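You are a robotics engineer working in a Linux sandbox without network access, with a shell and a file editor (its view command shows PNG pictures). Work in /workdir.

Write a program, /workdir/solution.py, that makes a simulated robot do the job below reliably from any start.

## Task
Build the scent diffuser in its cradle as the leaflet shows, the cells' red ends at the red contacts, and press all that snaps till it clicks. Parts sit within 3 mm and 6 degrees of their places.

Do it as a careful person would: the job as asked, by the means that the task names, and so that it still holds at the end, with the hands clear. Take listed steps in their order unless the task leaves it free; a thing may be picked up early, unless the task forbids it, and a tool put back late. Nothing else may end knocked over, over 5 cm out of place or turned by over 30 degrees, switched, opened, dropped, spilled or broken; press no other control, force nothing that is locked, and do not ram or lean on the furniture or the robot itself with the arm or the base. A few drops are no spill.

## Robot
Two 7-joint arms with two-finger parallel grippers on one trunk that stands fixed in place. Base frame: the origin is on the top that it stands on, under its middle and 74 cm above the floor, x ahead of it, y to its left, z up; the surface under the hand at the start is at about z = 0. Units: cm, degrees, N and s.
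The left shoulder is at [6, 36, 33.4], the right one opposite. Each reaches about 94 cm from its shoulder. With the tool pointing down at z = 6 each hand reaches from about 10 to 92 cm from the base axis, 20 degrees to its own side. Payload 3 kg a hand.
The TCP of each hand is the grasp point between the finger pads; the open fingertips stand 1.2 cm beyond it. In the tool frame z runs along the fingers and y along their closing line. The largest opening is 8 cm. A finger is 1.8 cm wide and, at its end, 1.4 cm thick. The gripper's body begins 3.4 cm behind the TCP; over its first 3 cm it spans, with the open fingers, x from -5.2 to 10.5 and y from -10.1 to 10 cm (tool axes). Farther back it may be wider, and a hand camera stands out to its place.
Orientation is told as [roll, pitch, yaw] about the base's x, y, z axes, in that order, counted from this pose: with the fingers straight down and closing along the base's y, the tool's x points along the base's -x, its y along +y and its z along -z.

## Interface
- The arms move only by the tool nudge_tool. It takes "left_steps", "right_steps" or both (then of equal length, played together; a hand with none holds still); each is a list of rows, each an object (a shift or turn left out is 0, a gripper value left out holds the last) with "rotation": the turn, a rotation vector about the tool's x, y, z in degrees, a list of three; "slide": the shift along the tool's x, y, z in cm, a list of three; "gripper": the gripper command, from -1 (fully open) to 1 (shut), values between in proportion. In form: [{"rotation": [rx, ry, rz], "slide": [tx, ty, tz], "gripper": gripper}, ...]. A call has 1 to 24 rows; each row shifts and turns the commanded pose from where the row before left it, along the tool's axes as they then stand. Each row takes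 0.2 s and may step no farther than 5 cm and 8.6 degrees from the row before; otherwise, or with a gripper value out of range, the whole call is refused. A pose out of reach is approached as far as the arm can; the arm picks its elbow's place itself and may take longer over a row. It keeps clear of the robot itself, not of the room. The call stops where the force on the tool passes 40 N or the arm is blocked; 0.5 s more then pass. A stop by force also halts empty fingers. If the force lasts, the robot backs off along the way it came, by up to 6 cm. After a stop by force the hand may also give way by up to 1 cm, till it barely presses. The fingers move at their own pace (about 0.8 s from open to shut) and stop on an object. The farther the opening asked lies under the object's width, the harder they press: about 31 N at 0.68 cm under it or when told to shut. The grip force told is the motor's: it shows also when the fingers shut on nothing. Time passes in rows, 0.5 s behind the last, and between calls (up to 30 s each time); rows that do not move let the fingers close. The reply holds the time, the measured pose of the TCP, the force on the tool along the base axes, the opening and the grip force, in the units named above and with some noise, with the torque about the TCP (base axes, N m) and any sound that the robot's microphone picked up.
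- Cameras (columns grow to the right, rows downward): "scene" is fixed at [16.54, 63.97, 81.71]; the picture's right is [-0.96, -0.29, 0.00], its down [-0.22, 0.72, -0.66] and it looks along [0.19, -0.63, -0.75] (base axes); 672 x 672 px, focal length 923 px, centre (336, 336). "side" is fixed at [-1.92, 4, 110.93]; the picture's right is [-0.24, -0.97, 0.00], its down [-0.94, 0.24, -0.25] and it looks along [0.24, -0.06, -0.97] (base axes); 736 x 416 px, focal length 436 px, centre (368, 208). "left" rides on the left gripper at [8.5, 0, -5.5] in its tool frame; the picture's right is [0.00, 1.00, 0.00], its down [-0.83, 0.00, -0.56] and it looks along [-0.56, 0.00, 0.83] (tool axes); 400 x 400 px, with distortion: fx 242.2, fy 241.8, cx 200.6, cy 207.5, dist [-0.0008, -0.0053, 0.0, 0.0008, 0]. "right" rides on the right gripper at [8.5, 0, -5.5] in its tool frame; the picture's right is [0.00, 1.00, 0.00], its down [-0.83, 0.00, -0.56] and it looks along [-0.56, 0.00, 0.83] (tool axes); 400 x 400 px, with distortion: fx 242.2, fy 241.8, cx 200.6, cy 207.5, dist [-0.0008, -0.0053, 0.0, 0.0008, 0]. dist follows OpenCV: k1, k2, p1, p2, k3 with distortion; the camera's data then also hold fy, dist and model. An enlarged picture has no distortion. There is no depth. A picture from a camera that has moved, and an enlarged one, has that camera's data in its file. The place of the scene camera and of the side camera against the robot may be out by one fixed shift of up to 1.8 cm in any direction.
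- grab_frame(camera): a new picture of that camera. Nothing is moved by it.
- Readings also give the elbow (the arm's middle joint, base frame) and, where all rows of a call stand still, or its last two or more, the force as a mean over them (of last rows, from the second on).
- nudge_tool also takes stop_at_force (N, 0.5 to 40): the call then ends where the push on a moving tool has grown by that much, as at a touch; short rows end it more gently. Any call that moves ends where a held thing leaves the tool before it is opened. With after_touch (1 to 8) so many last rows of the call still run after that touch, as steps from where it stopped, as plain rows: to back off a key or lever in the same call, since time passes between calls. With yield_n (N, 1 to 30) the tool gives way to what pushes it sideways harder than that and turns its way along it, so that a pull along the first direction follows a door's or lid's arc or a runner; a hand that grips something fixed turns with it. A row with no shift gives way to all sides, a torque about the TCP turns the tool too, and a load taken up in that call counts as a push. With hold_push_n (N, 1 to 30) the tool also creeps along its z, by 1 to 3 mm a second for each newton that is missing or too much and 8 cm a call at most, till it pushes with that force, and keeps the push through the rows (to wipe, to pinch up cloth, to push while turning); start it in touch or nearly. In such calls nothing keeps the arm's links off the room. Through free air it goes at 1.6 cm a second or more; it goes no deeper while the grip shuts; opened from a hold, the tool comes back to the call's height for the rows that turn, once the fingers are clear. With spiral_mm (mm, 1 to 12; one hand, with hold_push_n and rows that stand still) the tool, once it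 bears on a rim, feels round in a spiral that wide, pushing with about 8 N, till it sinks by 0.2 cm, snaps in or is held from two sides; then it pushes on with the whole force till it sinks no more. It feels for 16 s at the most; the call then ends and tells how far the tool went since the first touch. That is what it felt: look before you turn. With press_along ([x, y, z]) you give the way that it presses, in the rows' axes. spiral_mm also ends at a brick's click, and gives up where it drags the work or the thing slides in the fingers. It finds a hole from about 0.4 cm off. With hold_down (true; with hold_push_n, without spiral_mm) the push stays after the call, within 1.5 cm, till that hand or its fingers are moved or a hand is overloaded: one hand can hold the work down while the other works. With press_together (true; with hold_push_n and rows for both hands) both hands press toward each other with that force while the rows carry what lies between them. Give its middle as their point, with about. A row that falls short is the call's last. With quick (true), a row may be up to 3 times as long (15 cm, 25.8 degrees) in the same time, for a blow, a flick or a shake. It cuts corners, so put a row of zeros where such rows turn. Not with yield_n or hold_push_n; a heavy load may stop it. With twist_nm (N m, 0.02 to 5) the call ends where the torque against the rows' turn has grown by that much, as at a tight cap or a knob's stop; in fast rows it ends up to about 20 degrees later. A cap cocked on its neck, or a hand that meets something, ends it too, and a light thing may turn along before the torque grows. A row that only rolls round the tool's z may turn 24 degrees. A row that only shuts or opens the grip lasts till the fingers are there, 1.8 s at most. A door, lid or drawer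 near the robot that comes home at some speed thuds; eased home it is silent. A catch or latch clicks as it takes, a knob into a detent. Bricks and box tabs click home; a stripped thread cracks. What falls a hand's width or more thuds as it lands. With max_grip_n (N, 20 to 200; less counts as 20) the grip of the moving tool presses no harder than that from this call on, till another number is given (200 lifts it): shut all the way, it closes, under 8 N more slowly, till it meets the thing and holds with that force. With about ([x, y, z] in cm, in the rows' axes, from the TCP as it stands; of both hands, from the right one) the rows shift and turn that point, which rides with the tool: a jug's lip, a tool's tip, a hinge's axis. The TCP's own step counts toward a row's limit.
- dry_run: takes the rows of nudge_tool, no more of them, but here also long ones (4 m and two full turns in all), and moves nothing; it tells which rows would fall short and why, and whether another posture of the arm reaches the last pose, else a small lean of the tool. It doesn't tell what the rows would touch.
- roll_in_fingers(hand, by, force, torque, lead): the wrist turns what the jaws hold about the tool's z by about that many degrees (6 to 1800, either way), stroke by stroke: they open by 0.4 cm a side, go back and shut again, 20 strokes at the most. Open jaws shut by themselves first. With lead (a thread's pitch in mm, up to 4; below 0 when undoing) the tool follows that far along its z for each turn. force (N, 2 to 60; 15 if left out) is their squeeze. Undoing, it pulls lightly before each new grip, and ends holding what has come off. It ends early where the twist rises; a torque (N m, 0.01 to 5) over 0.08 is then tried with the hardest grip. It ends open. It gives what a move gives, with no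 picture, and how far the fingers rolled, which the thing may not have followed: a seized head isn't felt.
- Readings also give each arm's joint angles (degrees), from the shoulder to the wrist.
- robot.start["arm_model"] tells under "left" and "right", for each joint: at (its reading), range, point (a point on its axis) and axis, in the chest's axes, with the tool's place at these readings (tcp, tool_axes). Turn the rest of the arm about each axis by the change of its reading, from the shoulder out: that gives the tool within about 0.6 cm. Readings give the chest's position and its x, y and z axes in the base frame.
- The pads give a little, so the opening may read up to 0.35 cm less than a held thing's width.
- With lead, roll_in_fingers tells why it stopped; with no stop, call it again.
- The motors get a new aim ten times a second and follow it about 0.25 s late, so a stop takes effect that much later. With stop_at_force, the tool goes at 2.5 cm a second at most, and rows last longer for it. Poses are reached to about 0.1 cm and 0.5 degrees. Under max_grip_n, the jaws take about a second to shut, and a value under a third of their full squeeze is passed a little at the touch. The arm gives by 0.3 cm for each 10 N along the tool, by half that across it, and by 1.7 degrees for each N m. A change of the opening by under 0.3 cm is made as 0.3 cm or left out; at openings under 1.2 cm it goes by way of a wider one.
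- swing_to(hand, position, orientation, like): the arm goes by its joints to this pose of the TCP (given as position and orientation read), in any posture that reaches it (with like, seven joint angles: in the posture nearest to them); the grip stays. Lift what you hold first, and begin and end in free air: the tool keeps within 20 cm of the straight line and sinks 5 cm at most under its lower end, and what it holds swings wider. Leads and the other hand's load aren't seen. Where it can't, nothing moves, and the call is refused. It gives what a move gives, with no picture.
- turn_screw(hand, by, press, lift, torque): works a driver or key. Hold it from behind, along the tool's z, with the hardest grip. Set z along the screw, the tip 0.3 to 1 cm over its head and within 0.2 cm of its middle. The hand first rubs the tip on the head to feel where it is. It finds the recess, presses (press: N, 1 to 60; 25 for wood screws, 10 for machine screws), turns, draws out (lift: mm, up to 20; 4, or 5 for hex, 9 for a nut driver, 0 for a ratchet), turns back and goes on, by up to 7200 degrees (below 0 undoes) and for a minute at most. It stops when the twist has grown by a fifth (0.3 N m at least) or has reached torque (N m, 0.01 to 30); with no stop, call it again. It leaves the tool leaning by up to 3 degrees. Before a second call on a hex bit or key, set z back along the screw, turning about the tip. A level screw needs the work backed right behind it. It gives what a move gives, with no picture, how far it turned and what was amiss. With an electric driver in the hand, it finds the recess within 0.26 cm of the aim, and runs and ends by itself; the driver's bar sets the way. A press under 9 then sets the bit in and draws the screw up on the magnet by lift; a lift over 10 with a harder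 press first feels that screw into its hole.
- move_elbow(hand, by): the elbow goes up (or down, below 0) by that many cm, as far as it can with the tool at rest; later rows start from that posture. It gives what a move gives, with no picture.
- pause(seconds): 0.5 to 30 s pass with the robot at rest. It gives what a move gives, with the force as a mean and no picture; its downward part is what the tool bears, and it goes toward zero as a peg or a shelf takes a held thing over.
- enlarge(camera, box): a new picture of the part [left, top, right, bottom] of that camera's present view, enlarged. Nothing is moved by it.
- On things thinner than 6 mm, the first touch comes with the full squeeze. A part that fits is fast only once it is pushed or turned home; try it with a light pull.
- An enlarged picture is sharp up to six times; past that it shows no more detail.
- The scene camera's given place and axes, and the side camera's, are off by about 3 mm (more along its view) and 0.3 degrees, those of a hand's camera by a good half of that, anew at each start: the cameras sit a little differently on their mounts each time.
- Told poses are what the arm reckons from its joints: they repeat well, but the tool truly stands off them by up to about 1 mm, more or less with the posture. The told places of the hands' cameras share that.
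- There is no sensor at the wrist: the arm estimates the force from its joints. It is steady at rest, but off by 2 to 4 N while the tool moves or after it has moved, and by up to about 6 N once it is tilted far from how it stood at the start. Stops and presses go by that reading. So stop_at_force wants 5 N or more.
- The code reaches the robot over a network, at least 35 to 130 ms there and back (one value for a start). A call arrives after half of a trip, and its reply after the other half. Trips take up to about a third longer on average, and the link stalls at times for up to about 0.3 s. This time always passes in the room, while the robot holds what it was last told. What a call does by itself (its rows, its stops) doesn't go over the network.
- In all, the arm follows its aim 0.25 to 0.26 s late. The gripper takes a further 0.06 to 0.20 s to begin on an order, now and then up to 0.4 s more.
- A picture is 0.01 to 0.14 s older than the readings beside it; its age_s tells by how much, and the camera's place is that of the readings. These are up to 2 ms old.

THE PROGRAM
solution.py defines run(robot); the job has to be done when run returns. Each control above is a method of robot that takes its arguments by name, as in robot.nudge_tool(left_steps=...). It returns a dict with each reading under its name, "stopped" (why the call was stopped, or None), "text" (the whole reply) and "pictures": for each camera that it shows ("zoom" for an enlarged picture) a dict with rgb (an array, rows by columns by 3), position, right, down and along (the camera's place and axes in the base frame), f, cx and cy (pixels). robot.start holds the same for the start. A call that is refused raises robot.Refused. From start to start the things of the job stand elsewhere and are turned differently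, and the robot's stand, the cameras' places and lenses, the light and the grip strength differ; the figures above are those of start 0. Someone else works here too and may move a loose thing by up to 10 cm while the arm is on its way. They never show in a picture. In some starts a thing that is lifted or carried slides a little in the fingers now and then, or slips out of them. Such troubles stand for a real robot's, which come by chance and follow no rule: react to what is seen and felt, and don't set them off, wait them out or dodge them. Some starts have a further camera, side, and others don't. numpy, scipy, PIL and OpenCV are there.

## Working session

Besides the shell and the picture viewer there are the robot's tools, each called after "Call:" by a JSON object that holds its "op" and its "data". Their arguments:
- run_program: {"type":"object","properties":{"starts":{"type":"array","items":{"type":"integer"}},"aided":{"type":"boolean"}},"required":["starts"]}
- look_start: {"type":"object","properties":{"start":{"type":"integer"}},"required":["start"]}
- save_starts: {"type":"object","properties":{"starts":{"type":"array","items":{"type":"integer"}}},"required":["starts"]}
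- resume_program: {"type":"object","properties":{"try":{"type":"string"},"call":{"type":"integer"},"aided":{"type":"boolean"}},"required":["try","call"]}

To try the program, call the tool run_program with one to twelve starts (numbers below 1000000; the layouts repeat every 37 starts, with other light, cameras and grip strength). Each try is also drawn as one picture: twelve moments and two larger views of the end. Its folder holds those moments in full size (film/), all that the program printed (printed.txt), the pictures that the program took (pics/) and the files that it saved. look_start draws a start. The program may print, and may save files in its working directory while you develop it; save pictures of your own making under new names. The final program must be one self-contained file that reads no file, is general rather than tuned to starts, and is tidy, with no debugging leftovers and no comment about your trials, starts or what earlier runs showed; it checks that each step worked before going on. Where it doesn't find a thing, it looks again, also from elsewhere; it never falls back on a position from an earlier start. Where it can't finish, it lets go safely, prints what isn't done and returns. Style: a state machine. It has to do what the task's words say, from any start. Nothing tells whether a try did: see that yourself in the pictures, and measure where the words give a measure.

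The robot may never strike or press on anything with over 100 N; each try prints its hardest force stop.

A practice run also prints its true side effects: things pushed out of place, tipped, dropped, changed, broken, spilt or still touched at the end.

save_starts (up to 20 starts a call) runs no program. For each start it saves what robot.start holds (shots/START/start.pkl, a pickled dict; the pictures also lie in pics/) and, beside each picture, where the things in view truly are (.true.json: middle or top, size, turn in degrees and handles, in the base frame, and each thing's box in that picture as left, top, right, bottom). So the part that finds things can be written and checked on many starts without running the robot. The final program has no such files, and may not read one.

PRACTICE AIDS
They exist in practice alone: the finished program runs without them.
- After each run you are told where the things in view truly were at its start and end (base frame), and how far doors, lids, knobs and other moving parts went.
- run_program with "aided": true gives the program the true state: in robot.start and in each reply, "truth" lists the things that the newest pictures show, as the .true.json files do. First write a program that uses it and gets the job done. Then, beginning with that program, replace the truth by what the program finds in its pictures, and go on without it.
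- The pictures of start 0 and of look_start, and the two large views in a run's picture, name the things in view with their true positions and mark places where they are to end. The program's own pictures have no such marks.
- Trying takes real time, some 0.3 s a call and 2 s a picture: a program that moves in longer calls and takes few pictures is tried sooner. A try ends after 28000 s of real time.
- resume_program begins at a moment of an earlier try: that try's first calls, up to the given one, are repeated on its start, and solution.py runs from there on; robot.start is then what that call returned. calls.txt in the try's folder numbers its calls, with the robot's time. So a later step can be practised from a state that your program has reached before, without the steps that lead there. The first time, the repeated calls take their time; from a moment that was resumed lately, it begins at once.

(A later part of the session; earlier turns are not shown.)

```bash
cd /workdir && ls runs | tail -8 && python dev/dig.py 061_start3022 | tail -80
```

```text
060_start3022
060_start3028
061_start1020
061_start3001
061_start3005
061_start3022
061_start3034
061_start3039
##### /workdir/runs/061_start3022
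1fan ~ slid #140 t159.5 (held 12.8s) set_down [ 0.54 -0.05 0.96] -> [0.65 0.01 1.31] [ 51.9 -33.9 11. ] y150.0 t4 w3.89 tcp[ 51.91 -33.92 12.46]
3reta !! carry: the part is gone from the fingers call 298 t 296 [18.07,26.34,3.93] w0.0
3reta ~ slid #381 t411.4 (held 8.4s) align [-0.71 -0.02 1.02] -> [-1.55 -4.29 3.54] [31.1 -3.1 3.6] y-42.0 t0 w2.38 tcp[27.76 -0.31 7.4 ]
3reta !! align: TEST DROP [-0.13 -0.44] 35 call 382 t 413 [27.76,-0.31,7.4] w2.38
3reta WAY retainer was 49 t0 now 69 t180 y90 at [21.83 -2.12 0.45] [21.8 -2.1 0.5] y-120.0 t180
3reta WAY retainer was 70 t180 now 70 t180 y-67 at [21.85 -2.21 0.42] [21.8 -2.1 0.5] y-120.0 t180
3reta !! set_down: it found no way there; nothing moved call 574 t 573 [36.87,-4.31,35.43] w1.1 | dry 10 row 2, 3, 4, 5, 6, 7, 8, 9, 10 (row 2: joint 5, 6 at
3reta !! set_down: it found no way there; nothing moved call 592 t 583 [36.87,-4.31,35.43] w1.1 | dry 10 row 2, 3, 4, 5, 6, 7, 8, 9, 10 (row 2: joint 5, 6 at
   ...
3reta ~ slid #811 t727.0 (held 202.9s) give_up [-0. -0. 1.11] -> [-0.21 0.34 3.19] [37.7 -6.6 0.6] y-169.0 t89 w1.88 tcp[36.72 -4.93 3.17]
3reta END todo 14 call 818 t 740 real 937
```

```bash
cd /workdir && python dev/dig.py 061_start3039 | tail -120
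```

```text
##### /workdir/runs/061_start3039
2reta ~ slid #205 t222.9 (held 12.1s) align [-0.47 0.02 0.99] -> [-2.27 -0.07 6.15] [ 31.1 -43. 3.7] y122.0 t0 w2.37 tcp[ 31.29 -43.06 10.25]
2reta !! align: TEST DROP [0.67 0.24] -20 call 206 t 224 [31.29,-43.06,10.25] w2.37
2reta PERCH retainer s0.58 at [ 31.14 -43.03 3.75] y-15 t1 true ['[ 31.1 -43. 3.7] y122.0 t0', '[ 37.2 -25.4 0.5] y41.0 t0']
2reta TRUE fan retainer [7.03 1.51 3.1 ] y-148 t0 NOCLICK
2reta TRUE fan retainer [7.13 1.51 3.1 ] y-146 t0 NOCLICK
3reta ~ slid #402 t470.7 (held 6.5s) align [-0.61 -0.02 1.04] -> [-3.32 -0.07 5.85] [ 28. -39.9 3.7] y12.0 t0 w2.37 tcp[ 28.01 -39.82 10.43]
3reta !! align: TEST DROP [-1.84 1.57] -20 call 403 t 472 [28.01,-39.82,10.43] w2.37
3reta # 510 row 3 (left hand): the force on the tool passed its limit at 47 N (the readings are from after the stop) F[-1.3 0.1 1.3] w8.0
3reta !! approach: the hand was stopped on its way call 510 t 617 [70.29,18.71,24.35] w8.0
3reta !! plan: no way to take the part call 614 t 724 None
3reta !! plan: no way to take the part call 710 t 849 None
   ...
3reta PERCH retainer s0.46 at [ 28.04 -39.88 3.79] y-15 t3 true ['[ 31.2 -43.1 3.6] y125.0 t0', '[ 28. -39.9 3.7] y12.0 t0']
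3reta !! look_for: no way to the place call 1137 t 1455 [22.04,70.37,43.95] w8.0
3reta !! plan: no way to take the part call 1137 t 1455 [22.04,70.37,43.95] w8.0
3reta PERCH retainer s0.49 at [ 27.99 -39.88 3.74] y-15 t1 true ['[ 31.2 -43.1 3.6] y125.0 t0', '[ 28. -39.9 3.7] y12.0 t0']
3reta !! look_for: no way to the place call 1283 t 1695 [22.05,70.41,44.03] w8.0
3reta !! plan: no way to take the part call 1283 t 1695 [22.05,70.41,44.03] w8.0
3reta !! plan: no way to take the part call 1387 t 1828 None
3reta WAY retainer was 69 t2 now 73 t0 y-32 at [ 28.04 -39.9 3.77] [ 28. -39.9 3.7] y12.0 t0
  ......
3reta !! plan: no way to take the part call 1524 t 2051 [22.16,70.4,44.] w8.0
3reta PERCH retainer s0.45 at [ 28.01 -39.87 3.75] y0 t2 true ['[ 31.2 -43.1 3.6] y125.0 t0', '[ 28. -39.9 3.7] y12.0 t0']
3reta !! look_for: no way to the place call 1670 t 2289 [22.12,70.42,43.93] w8.0
3reta !! plan: no way to take the part call 1670 t 2289 [22.12,70.42,43.93] w8.0
3reta END todo 14 call 1674 t 2324 real 3287
```

```bash
cd /workdir && cat src/i_machine.py
```

```text
# ----------------------------------------------------------------------------
# The job as a state machine
# ----------------------------------------------------------------------------

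PARKING = (38, 65, 44)   # distance and outward bearing from the shoulder, height
ALOFT = (35, -10, 70)    # the same for an idle arm, while the other works within ELBOW_ROOM of its shoulder
ELBOW_ROOM = 32.0
SURVEYS = [              # rounds of views: distance from the shoulder, height, lean and outward bearings
    (38, 48, 16, (-50, -15, 20, 55)),
    (46, 38, 4, (-65, -35, -5, 25, 55)),
]
PATIENCE = 60            # for one step; a plan uses up 1 of it and a mishap 4
GOOD_FIT = 0.33          # the share of a shape's edges that has to show
LOWEST_WRIST = 14.0      # below this the forearm comes near the table
FREE_AIR = 32.0          # above all that stands on the table
WRIGGLES = [np.array([x, y, z, *tilt, 0]) for x, y in itertools.product((-2.5, 0, 2.5), repeat=2) for z in (0.4, 2.5)
            for tilt in [(0, 0), (6, 0), (-6, 0), (0, 6), (0, -6)]]
LONG_PARTS = (CHASSIS, COVER)


class Mishap(Exception):
    """Something did not go as expected."""


class NoWay(Mishap):
    """The arm can't work at this tool pose; nothing has changed on the table."""

    def __init__(self, pose, reason="no way to the place"):
        super().__init__(reason)
        self.pose = pose


def expect(fact, otherwise):
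    if not fact:
        raise Mishap(otherwise)


class Builder:
    """Each state is a method that does its part, checks it and returns the next state."""

    def __init__(self, robot):
        self.hands = [Hand(robot, side) for side in ("left", "right")]
        self.hand = None          # the hand at work
        self.bench = Bench()
        self.todo = list(LEAFLET)
        self.silent = []          # parts that sit in their seats, but were not heard to click
        self.step = LEAFLET[0]    # the next of the leaflet, or the trial of the sleeve
        self.patience = PATIENCE
        self.presses = 0
        self.pickup = None
        self.held = None          # the pose of the part in the tool frame
        self.destination = None
        self.seat = None          # where the last look showed the seat
        self.lost = None          # the part as it last left the fingers
        self.early = None         # a part that is moved before its turn
        self.astray = None        # a part that a close look did not find at its place

    def planner(self):
        return Planner(self.bench, self.hands, self.step, self.early)

    def forget_shunned(self):
        for hand in self.hands:
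            hand.shunned.clear()

    # Moving about

    @staticmethod
    def parking(hand, place=PARKING):
        distance, bearing, height = place
        return hand.pose_at(distance, bearing * hand.outward, height)

    def idle_hand(self):
        return next(hand for hand in self.hands if hand is not self.hand)

    def put_to_work(self, hand):
        if self.hand not in (None, hand):
            self.park()
        self.hand = hand

    def park(self):
        """Takes the hand at work out of the way, with its arm in an easy posture."""
        hand, place = self.hand, self.parking(self.hand)
        while not self.take_a_way([place]) and hand.pose[2, 3] < FREE_AIR:
            self.work_up_to(hand.pose[2, 3] + 5)
        hand.unwind(place)
        self.idle_hand().unwind(self.parking(self.idle_hand()))

    def boxes(self):
        boxes = hand_boxes(self.hand.opening)
        if self.held is None:
            return boxes
        load = carry(self.held, self.step.kind.shape.skin)
        return np.array([*boxes, (load.min(0), load.max(0))])

    def swing(self):
        """How far the held part may swing down, if it is held by its end."""
        middle = carry(self.hand.pose @ self.held, self.step.kind.shape.skin).mean(0)
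        return 4 * max(0, np.linalg.norm((middle - self.hand.pose[:3, 3])[:2]) - 2)

    def clear_above(self, pose, margin):
        """The lowest pose, from this one up, that has the margin round the hand; else the one with most room."""
        near, poses = self.bench.surroundings([pose[:3, 3]]), [raised(pose, height) for height in range(12)]
        return max(poses, key=lambda pose: min(near.gap(self.boxes(), pose), margin))

    def take_a_way(self, goals, then=()):
        """Goes to the first of the goals that has a clear way, and from which the arm could go on through then."""
        hand, idle, floor = self.hand, self.idle_hand(), 8.5 if self.held is None else CARRYING_HEIGHT + self.swing()
        if any(idle.round_shoulder(pose)[0] < ELBOW_ROOM for pose in then):
            idle.unwind(self.parking(idle, ALOFT))
        hand.move_elbow(30)
        for goal in goals:
            for legs in itertools.islice(ways(self.bench, hand, goal, self.boxes(), floor), 0, 30, 5):
                if hand.can_follow([hand.pose, *sum(legs, []), *then]):
                    for leg in legs:
                        expect(hand.follow(leg, 4.0 if self.held is None else 3.0), "the hand was stopped on its way")
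                    if (apart(hand.pose, goal) < (1.0, 4.0)).all():
                        return True
                    break
        return False

    def travel(self, goals, work):
        """Goes to one of the goals, to work from there at the pose; a barred way may be open from the parking place."""
        for last_try in (False, True):
            parked = apart(self.hand.pose, self.parking(self.hand))[0] < 3
            if self.take_a_way(goals, work):
                return
            if apart(self.hand.pose, self.parking(self.hand))[0] > 3:
                self.park()
            if parked or last_try:
                raise NoWay(work[-1])

    def work_up_to(self, height):
        """Gains height by short steps toward free air, each clear and one that a cramped arm can make."""
        hand, boxes = self.hand, self.boxes()
        for attempt in range(16):
            if hand.pose[2, 3] > height - 0.5:
                return
            start, near = hand.pose, self.bench.surroundings([hand.pose[:3, 3]])
            free = hand.pose_at(48, hand.round_shoulder(start)[1], 45)[:3, 3]
            margin = min(0.5, near.gap(boxes, start)) - 0.05
            steps = sorted((shifted(start, step) for step in WRIGGLES),
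                           key=lambda pose: np.linalg.norm(pose[:3, 3] - free) + 10 * hand.strain(pose))
            clear = (pose for pose in steps if near.gap(boxes, pose) > margin and hand.can_follow([pose]))
            hand.follow([next(clear, start)], 1.0, stop_at_force=10)
            if apart(hand.pose, start)[0] < 0.5:
                hand.move_elbow(8 * (-1) ** attempt)
        raise Mishap("the arm is stuck")

    def lift(self, by, pace=1.5):
        height = self.hand.pose[2, 3] + by
        self.hand.reach(raised(self.hand.pose, by), pace, within=0.3)
        self.work_up_to(height)

    def let_go(self, opening):
        self.hand.open_to(opening)
        if self.held is not None:
            self.lost, self.held = Thing(self.step.kind, self.hand.pose @ self.held), None
        self.lift(4.0)
        self.hand.open_to(WIDE_OPEN)

    def way_in(self, height):
        """The pose this high over the grip: straight above it, or back along the fingers where that eases the arm."""
        tool, boxes = self.pickup.tool(), hand_boxes(self.pickup.opening())
        near, slant = self.bench.surroundings([tool[:3, 3]], self.pickup.thing), tool[:3, 2] / tool[2, 2]
        eases = self.hand.strain(raised(tool, 5)) > max(0.7, self.hand.strain(shifted(tool, 5 * slant)) + 0.04)
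        margin = min(0.5, near.gap(boxes, tool)) - 0.05
        clear = eases and all(near.gap(boxes, shifted(tool, back * slant)) > margin for back in range(1, 7))
        return shifted(tool, height * (slant if clear else UP))

    def tool_over_seat(self, height):
        return raised(self.seat @ inverse(self.held), height)

    def above_seat(self):
        """How far the held part still has to go."""
        return (self.hand.pose @ self.held)[2, 3] - self.seat[2, 3]

    # Looking

    def held_shapes(self):
        """The shapes that the held part may have."""
        if self.step.kind is FILTER:
            return [squashed_filter_shape(self.hand.opening, bulge) for bulge in (1.0, 1.04, 1.08, 1.12, 1.16)]
        return [self.step.kind.shape]

    def blockers(self, tool):
        """What hides things from the camera of the hand at work, at this tool pose."""
        load = [] if self.held is None else [(self.held_shapes()[-1], tool @ self.held)]
        return [(hand_shape(self.hand.opening), tool), *load]

    def holding(self):
        if self.held is None or self.hand.dropped:
            return False
        return self.hand.opening > (self.step.kind.squashed or self.pickup.grip.width) - 0.6

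    def look_at_held(self):
        """Finds the part in the fingers, also where it has slid; tells whether it shows."""
        expect(self.holding(), "the part is gone from the fingers")
        hand, shapes, pose = self.hand, self.held_shapes(), self.hand.pose @ self.held
        pictures = hand.photograph(carry(pose, shapes[-1].skin), 1.0)
        spin = 1.5 if self.step.kind.period else 0.01
        firm = spread((0.1, 0.06, 0.04), (0.5, 0.7, spin), hand.pose[:3, :3])
        loose = spread((0.4, 0.06, 0.4), (0.7, 8, spin), hand.pose[:3, :3])
        fit = best_fit((best_fit(fit_shape(shape, raised(pose, -sag), cov, pictures, [hand.body()]) for shape in shapes)
                        for sag, cov in [(0, firm), (0, loose), (0.8, loose), (1.6, loose)]), lead=0.05)
        if fit.support > GOOD_FIT:
            self.held = inverse(hand.pose) @ fit.pose
        return fit.support > GOOD_FIT

    def holds_well(self):
        return self.look_at_held() and (apart(self.held @ self.pickup.grip.pose, np.eye(4)) < (0.6, 10)).all()

    def look_at(self, thing):
        """Finds a loose thing exactly."""
        hand, bench = self.hand, self.bench
        blockers = self.blockers(hand.pose) + [other.body() for other in bench.placed() + bench.loose
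                                               if other is not thing]
        props = props_under(thing, bench.fixtures)
        pictures = hand.photograph(np.vstack([other.points() for other in [thing, *props]]), 1.2)
        fitter = fit_propped if props else fit_resting
        fit = best_fit((fitter(thing.kind, thing.pose, doubt, pictures, blockers) for doubt in (0.25, 0.7)), lead=0.05)
        if thing.kind.tumbles:
            fit = whichever_way_up(thing.kind, fit, pictures, blockers)
        for prop in props:
            prop.pose = fit_resting(prop.kind, prop.pose, 0.2, pictures, [*blockers, (thing.kind.shape, fit.pose)]).pose
        if fit.support < GOOD_FIT:
            self.astray = thing
            hand.shunned.append(raised(self.pickup.tool(), 1))
            raise Mishap(f"the {thing.kind.name} is not where it was")
        forward = -UP if lies(fit.pose) else thing.pose[:3, 0]
        thing.pose = min(fit.pose @ thing.kind.twins, key=lambda pose: angle_between(pose[:3, 0], forward))

    def look_at_work(self, doubt):
        """Finds the work round the seat, and from it the seat."""
        hand, bench, assembly = self.hand, self.bench, self.bench.assembly()
        size = np.abs(self.step.kind.shape.skin).max() + 3.5
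        points = assembly.skin[np.linalg.norm(assembly.skin - self.step.seat, axis=1) < size]
        pictures = hand.photograph(carry(bench.work, points), 0.2 + 2 * doubt, 3 if size > 10 else 2)
        cov = spread((doubt, doubt, 0.06), (0.12, 0.12, 3 * doubt))
        fit = fit_shape(assembly, bench.work, cov, pictures, self.blockers(hand.pose))
        if fit.support < GOOD_FIT:
            raise NoWay(self.tool_over_seat(0), "the work doesn't show")
        bench.work = flat(*fit.pose[:2, 3], CRADLE_FLOOR, heading(fit.pose[:3, 0]))
        self.seat = frame(carry(fit.pose, self.step.seat), bench.work[:3, :3]) @ self.destination.pose

    def look_at_seat(self):
        """The pose of the part that was let go over its seat."""
        hand, kind = self.hand, self.step.kind
        pictures = hand.photograph(carry(self.seat, kind.shape.skin), 0.9)
        blockers = [hand.body(), (self.bench.assembly(), self.bench.work)]
        guesses = seat_guesses(self.seat, kind)
        fit = best_fit((fit_shape(kind.shape, *guess, pictures, blockers) for guess in guesses), lead=0.08)
        expect(fit.support > GOOD_FIT, "the part is not on its seat")
        return fit.pose

    def look_round(self, place):
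        """Pictures of the place from the three sides that are easiest to reach."""
        views = [(hand, yaw, frame(place + 9 * UP, tool_axes(yaw, lean)))
                 for hand in self.hands for yaw in range(0, 360, 60) for lean in (0, 22)]
        views.sort(key=lambda view: effort(view[0], view[2]) + (view[0] is not self.pickup.hand))
        pictures = {}
        for hand, yaw, view in views[:10]:
            if yaw not in pictures and len(pictures) < 3:
                self.put_to_work(hand)
                view = self.clear_above(view, 1.5)
                with suppress(NoWay):
                    self.travel([view], [view])
                    pictures[yaw] = hand.quarters()
        return sum(pictures.values(), [])

    def looks_beside(self, over):
        """A long part hides its seat: poses to the side of it, those first that show the work well and lie near."""
        def cost(tool):
            view = Picture(self.hand.lens, tool @ self.hand.mount, None)
            points = visible_edges(self.bench.assembly(), self.bench.work, view.eye, self.blockers(tool))[0]
            shown = view.shows(view.project(points)[0], 10).sum()
            return 100 / (1 + shown) + apart(tool, over)[0] / 15 + self.hand.strain(tool)

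        beside = [over @ flat(0, side * by, -1) for side in SIDES for by in (7.5, 10, 13)]
        return sorted((self.clear_above(pose, 1.0) for pose in beside), key=cost)

    # The states: finding and fetching a part

    def prepare(self):
        for hand in self.hands:
            calibrated = hand.calibrate()
            hand.rise(38 - hand.pose[2, 3], 4.0)
            place = hand.round_shoulder(hand.pose)
            place[[0, 2]] = PARKING[0], PARKING[2]
            hand.follow([hand.pose_at(*place)])
            if not calibrated:
                hand.calibrate()
        self.hands[1].swing_high(self.parking(self.hands[1]))
        return self.survey

    def search(self):
        """Looks closely round the place where a part was expected, and then over the whole table."""
        bench, astray, self.astray = self.bench, self.astray, None
        place = astray.pose[:3, 3]
        finder = Finder(self.look_round(place + 7 * UP), Grid(flat(*(place[:2] - 15)), (30, 30), 0.25))
        others = [thing for thing in bench.placed() + bench.fixtures + bench.loose if thing is not astray]
        near = [thing for thing in finder.find([astray.kind], others) if thing.rating > SURE_RATING]
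< truncated lines 303-327 >
...RATING]
        return self.look_for if self.lost and sure.count(self.lost.kind) < kinds.count(self.lost.kind) else self.plan

    def soon_shut_in(self):
        """A later step and its part, if the growing work would leave no way to take that; else none."""
        bench, kinds = self.bench, [step.kind for step in self.todo]
        if self.patience > PATIENCE / 2 and not any(thing.perched for thing in bench.loose):
            for thing in bench.loose:
                before = kinds.index(thing.kind)
                if before and apart(thing.pose, bench.work)[0] < 25:
                    step = self.todo[before]
                    now, later = (Planner(bench.after(self.todo[:done]), self.hands, step) for done in (0, before))
                    if not later.can_take(thing) and now.can_take(thing):
                        return step, thing
        return None

    def in_the_way(self, due):
        """A later step and its part, if that leaves no way to take the part that is due; else none."""
        bench, kinds = self.bench, [step.kind for step in self.todo]
        if not any(map(Planner(bench, self.hands, due).can_take, bench.all_of(due.kind))):
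            for thing, other in itertools.product(bench.all_of(due.kind), bench.loose):
                if other is not thing and np.linalg.norm(other.middle() - thing.middle()) < 15:
                    step = self.todo[kinds.index(other.kind)]
                    if (Planner(bench.without(other), self.hands, due).can_take(thing)
                            and Planner(bench, self.hands, step).can_take(other)):
                        return step, other
        return None

    def plan(self):
        if not self.todo:
            return self.finish
        bench, kind = self.bench, self.todo[0].kind
        self.patience -= 1
        expect(self.patience >= 0, "this step has taken too many tries")
        due = TRIAL if kind is SLEEVE and bench.sleeve_needs_trial() else self.todo[0]
        self.step, self.early = self.soon_shut_in() or self.in_the_way(due) or (due, None)
        expect(bench.all_of(self.step.kind), f"the {self.step.kind.name} doesn't show")
        pickup = self.planner().best_pickup(self.hand)
        if pickup is None:
            self.forget_shunned()
            raise Mishap("no way to take the part")
        self.pickup = pickup
        return self.approach

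    def approach(self):
        """Hovers over the part and finds it exactly."""
        self.put_to_work(self.pickup.hand)
        thing, planned = self.pickup.thing, self.pickup.tool()
        hover = self.way_in(thing.points()[:, 2].max() + FINGERTIP + 3 - planned[2, 3])
        self.travel([self.clear_above(hover, 0.8)], [planned])
        if self.hand.wrist_height(planned) < LOWEST_WRIST:
            self.park()
            raise NoWay(planned)
        if not thing.perched:
            self.look_at(thing)
        return self.grasp if (apart(planned, self.pickup.tool()) < (0.7, 8.0)).all() else self.plan

    def grasp(self):
        hand, pickup, kind = self.hand, self.pickup, self.step.kind
        thing, tool = pickup.thing, pickup.tool()
        above = self.way_in(thing.points()[:, 2].max() + 2.0 - lowest_corners(hand_boxes(0), tool).min())
        hand.open_to(pickup.opening())
        there = hand.reach(above, 0.5, 0.05, stop_at_force=12)
        if there:
            hand.follow([tool], 0.4, stop_at_force=8)
            there = apart(hand.pose, tool)[0] < 0.3 and hand.reach(tool, 1.0)
        if not there:
            self.let_go(pickup.opening())
            raise NoWay(tool, "the fingers didn't get round the part")
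        hand.open_to(0, max_grip_n=kind.grip_force)
        hand.rest(1.0 if kind.squashed else 0.5)
        hand.clicked = hand.dropped = False
        self.held = inverse(hand.pose) @ raised(tool, -pickup.nudge.lift) @ inverse(pickup.grip.pose)
        self.bench.loose = [other for other in self.bench.loose if other is not thing]
        if not (self.holding() and hand.opening < pickup.grip.width + 0.4):
            self.let_go(max(hand.opening, pickup.grip.width) + FINGER_PLAY)
            raise Mishap("the fingers didn't get the part")
        self.seat, self.presses = None, 0
        self.lift(2.0 + thing.perched * self.step.depth, 1.0)
        return self.carry

    def spare_place(self):
        staging = self.planner().staging(self.hand, self.pickup.grip, self.hand.pose[:3, 3])
        return cheapest([staging], Destination(0, self.pickup.origin()))

    def carry(self):
        """Takes the part over its seat; where this grip won't do for that, to a place on the table."""
        hand, step = self.hand, self.step
        self.destination = Destination()
        if self.holds_well():
            self.destination = self.planner().destination(hand, self.pickup.grip, hand.pose[:3, 3])
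        if not np.isfinite(self.destination.cost):
            self.destination = self.spare_place()
        if not self.destination.seat:
            return self.set_down
        self.seat = self.bench.seat(step) @ self.destination.pose
        over = self.tool_over_seat(step.depth + 2.0)
        goals = self.looks_beside(over) if step.kind in LONG_PARTS else [over]
        self.travel(goals, [over, self.tool_over_seat(step.let_go)])
        return self.try_on if step is TRIAL else self.align

    def set_down(self):
        """Stands the part on the table, to take it anew."""
        hand, kind, place, self.seat = self.hand, self.step.kind, self.destination.pose, None
        self.travel([raised(place @ inverse(self.held), 2.5)], [place @ inverse(self.held)])
        seen = self.look_at_held()
        if seen:
            there = hand.reach(raised(place @ inverse(self.held), 0.5), 0.4, 0.05, stop_at_force=10)
            expect(there, "the hand didn't get to the place")
        hand.follow([raised(place @ inverse(self.held), -0.15)], 0.15, stop_at_force=6)
        self.bench.loose.append(Thing(kind, levelled(kind, place) if kind.tumbles else place))
        self.let_go(self.pickup.grip.width + 2)
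        return self.plan if seen else self.survey

    # The states: putting it in

    def resting_height(self, aside):
        """How high over its seat the held cap stays under a light push, this far to the side of it."""
        hand = self.hand
        over, down = (self.tool_over_seat(height) @ flat(y=aside) for height in (self.step.depth + 0.3, -0.3))
        expect(hand.reach(over), "the hand didn't get over the sleeve")
        hand.follow([down], 0.05, stop_at_force=5)
        hand.push(4)
        height = self.above_seat()
        hand.rise(self.step.depth + 0.3 - height, 0.5)
        return height

    def try_on(self):
        """Feels whether the cap meets a catch in the sleeve's upper end; the rim serves as the gauge."""
        bench, sleeve = self.bench, self.bench.all_of(SLEEVE)[0]
        expect(self.holds_well(), "the part has slid in the fingers")
        self.look_at(sleeve)
        self.seat = frame(carry(sleeve.pose, TRIAL.seat), self.seat[:3, :3])
        rim = max(self.resting_height(side * 0.6) for side in SIDES)
        middle = min(self.resting_height(0) for _ in range(2))
        rim_again = max(self.resting_height(side * 0.6) for side in SIDES)
        expect(abs(rim_again - rim) < 0.06, "the part has slid in the fingers")
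        height = middle - (rim + rim_again) / 2 + PLUG_LENGTH
        expect(abs(height - CATCH_HEIGHT / 2) < 0.16, "the cap doesn't go into the sleeve")
        bench.note_trial(height)
        self.hand.rise(2.0)
        return self.put_back

    def put_back(self):
        self.destination = self.spare_place() if self.pickup.thing.perched else Destination(0, self.pickup.origin())
        return self.set_down()

    def align(self):
        hand, step = self.hand, self.step
        expect(self.holds_well(), "the part has slid in the fingers")
        self.look_at_work(0.25 if step.kind is CHASSIS else 0.12)
        if step.kind in LONG_PARTS:
            expect(hand.follow([self.tool_over_seat(self.above_seat())], 2.0), "the hand was stopped over the work")
        there = hand.reach(self.tool_over_seat(step.depth + 0.4), 0.4, stop_at_force=10)
        expect(there, "the hand didn't get over the seat")
        expect(self.holds_well(), "the part has slid in the fingers")
        if step.kind not in LONG_PARTS:
            self.look_at_work(0.05)
        expect(hand.reach(self.tool_over_seat(step.depth + 0.25)), "the hand didn't get over the seat")
        return self.insert

    def lower_to_touch(self):
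        """With a straight wrist the arm chatters on the stiff cover, so then the elbow goes aside for the push."""
        hand, home = self.hand, self.tool_over_seat(-0.15)
        hand.follow([home], 0.15, stop_at_force=8)
        if self.step.kind is COVER and hand.wrist_is_straight() and not hand.clicked:
            hand.rise(0.4, 0.2)
            hand.move_elbow(-3)
            hand.follow([home], 0.1, stop_at_force=8)

    def insert(self):
        """Lowers the part into its seat, feels for the way where it catches, and pushes it home."""
        hand, step = self.hand, self.step
        if step.kind is FILTER or step.let_go:
            hand.follow([self.tool_over_seat(step.let_go)], 0.15, stop_at_force=8)
        else:
            self.lower_to_touch()
            expect(hand.clicked or self.holding(), "the part is gone from the fingers")
            for force, options in [(8, {}), (12, {"spiral_mm": 2}), (18 if step.snaps else 12, {})]:
                if not hand.clicked and self.above_seat() > step.proud:
                    hand.push(force, **options)
            expect(hand.clicked or self.above_seat() < step.proud, "the part doesn't go in")
            for force in step.pushes:
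                if not hand.clicked:
                    hand.push(force)
        self.let_go(self.pickup.grip.width + FINGER_PLAY)
        return self.press if step.snaps and not hand.clicked else self.check

    def press(self):
        """Presses the part with the fingertips, harder and harder, till it clicks."""
        hand, step = self.hand, self.step
        top = step.kind.height if step.kind is not COVER else COVER_TOP
        axes = (self.seat @ self.pickup.grip.pose)[:3, :3]
        tip = np.array([0.78 * np.clip(-10 * axes[2, 0], -1, 1), 0, FINGERTIP])
        touch = frame(self.seat[:3, 3] + (top + step.let_go / 2) * UP, axes) @ frame(-tip)
        self.presses += 1
        hand.open_to(step.straddle)
        expect(hand.reach(raised(touch, 2.0)), "the hand didn't get over the part")
        hand.follow([touch], 0.3, stop_at_force=8)
        for force in (10, 18, 24, 30) if step.snaps else (10,):
            if not hand.clicked:
                hand.push(force)
        self.let_go(step.straddle)
        return self.check

    def look_for(self):
        """A part that has left the fingers and isn't on the table may lie on the work: looks there from three sides."""
        bench, lost, self.lost = self.bench, self.lost, None
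        others = bench.placed() + bench.fixtures + [thing for thing in bench.loose if thing.kind is not lost.kind]
        poses = list(perches(lost, others))
        poses += [] if self.seat is None else [pose for pose, _ in seat_guesses(self.seat, lost.kind)]
        if not poses:
            return self.plan
        pictures = self.look_round(np.median(poses, axis=0)[:3, 3])
        expect(pictures, "no way to look at the work")
        fit = fit_perched(lost.kind, poses, pictures, others)
        if fit.support < GOOD_FIT:
            return self.plan
        self.lost = Thing(lost.kind, fit.pose, perched=True)
        if self.presses < 2 and self.step is not TRIAL and self.seat is not None and self.lost.is_near(self.seat):
            over = raised(self.seat @ self.pickup.grip.pose, self.step.depth + 4)
            self.put_to_work(self.pickup.hand)
            self.travel([over], [over])
            return self.check
        bench.loose.append(self.lost)
        return self.plan

    def check(self):
        """A click tells that the part is home. Without one it is looked at, and pressed again or put in anew."""
        hand, step, bench = self.hand, self.step, self.bench
        if not hand.clicked:
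            pose = self.look_at_seat()
            seated = pose[2, 3] - self.seat[2, 3] < 0.35 and angle_between(pose[:3, 2], UP) < 6
            if (step.snaps or not seated) and self.presses < 2:
                return self.press
            expect(seated, "the part doesn't sit right")
            self.silent += [step.kind.name] * step.snaps
        bench.built.append(Thing(step.kind, flat(*step.seat) @ self.destination.pose))
        self.todo.pop(0)
        self.patience, self.lost = PATIENCE, None
        self.forget_shunned()
        return self.plan

    # The states: mishaps and the end

    def after(self, mishap):
        """The state that deals with the mishap."""
        self.patience -= 1 if isinstance(mishap, NoWay) else 4
        if self.patience < 0:
            return self.give_up
        if isinstance(mishap, NoWay):
            self.hand.shunned.append(mishap.pose)
            return self.plan if self.held is None else self.carry
        return self.survey if self.hand is None else self.recover

    def recover(self):
        hand = self.hand
        hand.rest()
        if self.holding():
            hand.follow([self.clear_above(hand.pose, 1.5)], 1.0)
            if self.step is not TRIAL:
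                return self.carry
            self.put_back()
        else:
            self.let_go(hand.opening if self.held is None else max(hand.opening, self.pickup.grip.width) + FINGER_PLAY)
        return self.search if self.astray else self.survey

    def give_up(self):
        """Puts down what the hand holds: on a free place, else straight below."""
        with suppress(Exception):
            if self.holding():
                self.destination = self.spare_place()
                self.set_down()
        with suppress(Exception):
            if self.held is not None:
                self.hand.follow([raised(self.hand.pose, -(self.hand.pose @ self.held)[2, 3])], 0.3, stop_at_force=6)
                self.let_go(self.pickup.grip.width + FINGER_PLAY)
        return self.finish

    def finish(self):
        with suppress(Exception):
            if self.hand:
                self.park()
        if self.silent:
            print("Pressed hard, but not heard to click: " + ", ".join(self.silent))
        left = ", ".join(step.kind.name for step in self.todo)
        print(f"Not done: {left}" if left else "The diffuser is built.")


def run(robot):
    builder = Builder(robot)
    state = builder.prepare
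    while state:
        try:
            state = state()
        except Exception as mishap:
            print(f"{builder.step.kind.name}, {state.__name__}: {mishap}")
            state = builder.after(mishap)
```

```bash
cd /workdir && cat src/g_bench.py
```

```text
# ----------------------------------------------------------------------------
# Where everything is, and how much room the hand has
# ----------------------------------------------------------------------------

LEAFLET_SLOPE = 2.14
LARGEST_PATCH = 100   # of the table that one part hides from all views
ROOM_DOUBT = 0.5   # the room is known less exactly than the things, so it counts as this much nearer
TRUNK = Group((Shape().post(5.2, (0, 7)).box((-8, 7), both(2.8), (7, 10.7)), np.eye(4)),
              (Shape().lathe([(2, 0), (5, 36)]), frame((0, 0, 10), turn((0, -12, 0))))).skin[::2]
PEDESTAL = Shape().lathe([(8.3, 0), (8.3, 13), (6.6, 17), (6.6, 30)]).skin[::4]   # the room round an arm's foot


def run_sums(values, inside):
    """Along each row, the sum of the values since the row last was not inside."""
    total = np.cumsum(values, axis=1)
    return total - np.maximum.accumulate(np.where(inside, 0, total), axis=1)


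class Room:
    """The table, and as points whatever stands on or behind it besides the known things."""

    def __init__(self, finder, things, hands):
        self.finder = finder
        self.masks = [self.open_table(picture, bits, things) for picture, bits in zip(finder.pictures, finder.bits)]
        self.grid = self.table_grid()
        self.bare = self.seen_through(self.grid, 0)
        patches, _ = ndimage.label(~self.bare)
        self.open = self.bare | (np.bincount(patches.ravel())[patches] * self.grid.cell ** 2 < LARGEST_PATCH)
        cells = self.grid.all_places()
        under_robot = np.any([np.linalg.norm(cells[..., :2] - hand.shoulder[:2], axis=2) < 24
                              for hand in hands], axis=0)
        under_robot |= np.linalg.norm(cells[..., :2], axis=2) < 15
        heights = self.heights(ndimage.binary_opening(~self.bare & ~under_robot, np.ones((2, 2))))
        heights[:, -1] = 60
        lowest = ndimage.minimum_filter(heights, 3)
        layers = [cells[::2][((heights >= z) & (lowest <= z))[::2]] + z * UP for z in range(1, 61)]
        self.points = np.vstack([TRUNK, *(PEDESTAL + hand.shoulder * (1, 1, 0) for hand in hands), *layers])
        del self.finder, self.masks

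    @staticmethod
    def open_table(picture, bits, things):
        mask = ((bits & BITS["table"]) > 0).astype(np.uint8)
        for thing in things:
            pixels, depth = picture.project(thing.points())
            if depth.min() > 5:
                cv2.fillConvexPoly(mask, outline(pixels), 1, shift=4)
                cv2.polylines(mask, [outline(pixels)], True, 1, int(1.4 * picture.f / depth.mean()) + 1, shift=4)
        return mask

    def seen_through(self, grid, z):
        return np.any([grid.lay(mask, picture, z) for picture, mask in zip(self.finder.pictures, self.masks)], axis=0)

    def table_grid(self):
        """A grid over the table top whose rows run away from the robot."""
        wide = Grid(flat(-60, -160), (200, 320), 0.5)
        labels, _ = ndimage.label(ndimage.binary_opening(self.seen_through(wide, 0), iterations=3))
        table = wide.places(*np.nonzero(labels == np.bincount(labels[labels > 0]).argmax()))
        middle, size, angle = cv2.minAreaRect(table[:, :2].astype(np.float32))
        size = np.array(size[::-1] if round(angle / 90) % 2 else size) - 3
        return Grid(flat(*middle, 0, wrapped(angle, 90)) @ flat(*(-size / 2)), size, 0.5)

    def heights(self, solid):
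        """A leaflet leans back from its foot, a carton rises straight; neither is where the table shows through."""
        behind = run_sums(solid, solid) * self.grid.cell
        brown = np.sum([self.grid.lay(bits & BITS["orange"], picture, 0) > 0
                        for picture, bits in zip(self.finder.pictures, self.finder.bits)], axis=0) > 0
        carton = run_sums(brown & (behind < 2), solid) > 1
        limit = ndimage.maximum_filter(np.where(carton, np.inf, LEAFLET_SLOPE * behind), (3, 1))
        heights = np.zeros(solid.shape)
        for z in range(29):
            solid = solid & (limit > z) & ~self.seen_through(self.grid, z)
            heights += solid
        return heights


def gap_between(boxes, pose, points):
    """The least distance, up to 3 cm, of the points from the boxes that ride with the pose; below 0 inside one."""
    local = carry(inverse(pose), points)
    local = local[((local > boxes[:, 0].min(0) - 3) & (local < boxes[:, 1].max(0) + 3)).all(1)]
    outside = np.maximum(boxes[:, 0] - local[:, None], local[:, None] - boxes[:, 1])
    distance = np.linalg.norm(np.maximum(outside, 0), axis=2) + np.minimum(outside.max(2), 0)
    return float(distance.min(initial=3.0))


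def lowest_corners(boxes, pose):
    return pose[2, 3] + (boxes * pose[2, :3]).min(1).sum(1)


class Bench:
    """The loose parts, the fixtures, and the work with what is built so far."""

    def __init__(self):
        self.room, self.work, self.loose, self.fixtures = None, None, [], []
        self.built = [Thing(CRADLE, flat(z=-CRADLE_FLOOR))]
        self.first_room = None
        self.missed = []          # things that a close look did not find at their places
        self.sleeve_trials = []   # for each end of the sleeve that was tried, how high the cap rested on it

    def note(self, found, room):
        """Takes in what a survey has found."""
        self.first_room, self.room, self.sleeve_trials = self.first_room or room, room, []
        self.loose = [thing for thing in found if thing.kind not in (CRADLE, RACK)]
        self.fixtures = [thing for thing in found if thing.kind is RACK] or self.fixtures
        for thing in found:
            if thing.kind is CRADLE:
                self.work = flat(*thing.pose[:2, 3], CRADLE_FLOOR, wrapped(heading(thing.pose[:3, 0]) + 90, 180) - 90)

    def sleeve_needs_trial(self):
        trials = self.sleeve_trials
        settled = len(trials) > 1 or any(height > CATCH_HEIGHT / 2 for height in trials)
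        return not settled and any(thing.upright() for thing in self.all_of(SLEEVE))

    def note_trial(self, height):
        """The sleeve stands on its head if the cap sank past the catch's place, or deeper than at the other end."""
        if height < (self.sleeve_trials or [CATCH_HEIGHT / 2])[0]:
            sleeve = self.all_of(SLEEVE)[0]
            sleeve.pose = sleeve.pose @ END_OVER_END
        self.sleeve_trials.append(height)

    def all_of(self, kind):
        return [thing for thing in self.loose if thing.kind is kind]

    def seat(self, step):
        return (self.all_of(SLEEVE)[0].pose if step is TRIAL else self.work) @ flat(*step.seat)

    def after(self, steps):
        """The bench as it will be when these steps are done."""
        later = copy(self)
        later.built = self.built + [Thing(step.kind, flat(*step.seat)) for step in steps]
        later.loose = [thing for thing in self.loose if all(thing.kind is not step.kind for step in steps)]
        return later

    def without(self, thing):
        bench = copy(self)
        bench.loose = [other for other in self.loose if other is not thing]
        return bench

    def assembly(self):
        return Group(*(thing.body() for thing in self.built))

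    def placed(self):
        return [Thing(thing.kind, self.work @ thing.pose) for thing in self.built]

    def surroundings(self, places, but=None, doubt=ROOM_DOUBT):
        """What is near these places, for telling gaps: the room's points and those of the things."""
        things = [thing.points() for thing in self.placed() + self.fixtures + self.loose if thing is not but]
        low, high = np.min(places, axis=0)[:2] - 28, np.max(places, axis=0)[:2] + 28
        return Surroundings(*(points[((points[:, :2] > low) & (points[:, :2] < high)).all(1)]
                              for points in (self.room.points, np.vstack(things))), doubt, places[0])


@dataclass
class Surroundings:
    room: np.ndarray
    things: np.ndarray
    doubt: float
    place: np.ndarray

    @cached_property
    def nearest(self):
        """A few points for a quick first test."""
        points = self.things[np.linalg.norm(self.things - self.place, axis=1) < 6]
        return points[::len(points) // 300 + 1]

    @cached_property
    def tall(self):
        return self.things[self.things[:, 2] > 4.5][::3]

    def hide(self, place, eye):
        """Whether one of the things stands in the line of sight."""
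        away, ray = self.things - place, unit(eye - place)
        return bool((np.linalg.norm(np.cross(away, ray), axis=1)[away @ ray > 0.5] < 0.5).any())

    def gap(self, boxes, pose):
        low = lowest_corners(boxes, pose).min() - 3
        room, things = (points[points[:, 2] > low] for points in (self.room, self.things))
        return min(gap_between(boxes, pose, room) - self.doubt, gap_between(boxes, pose, things),
                   gap_between(WRIST_SWEEP, pose, self.tall) - self.doubt)
```

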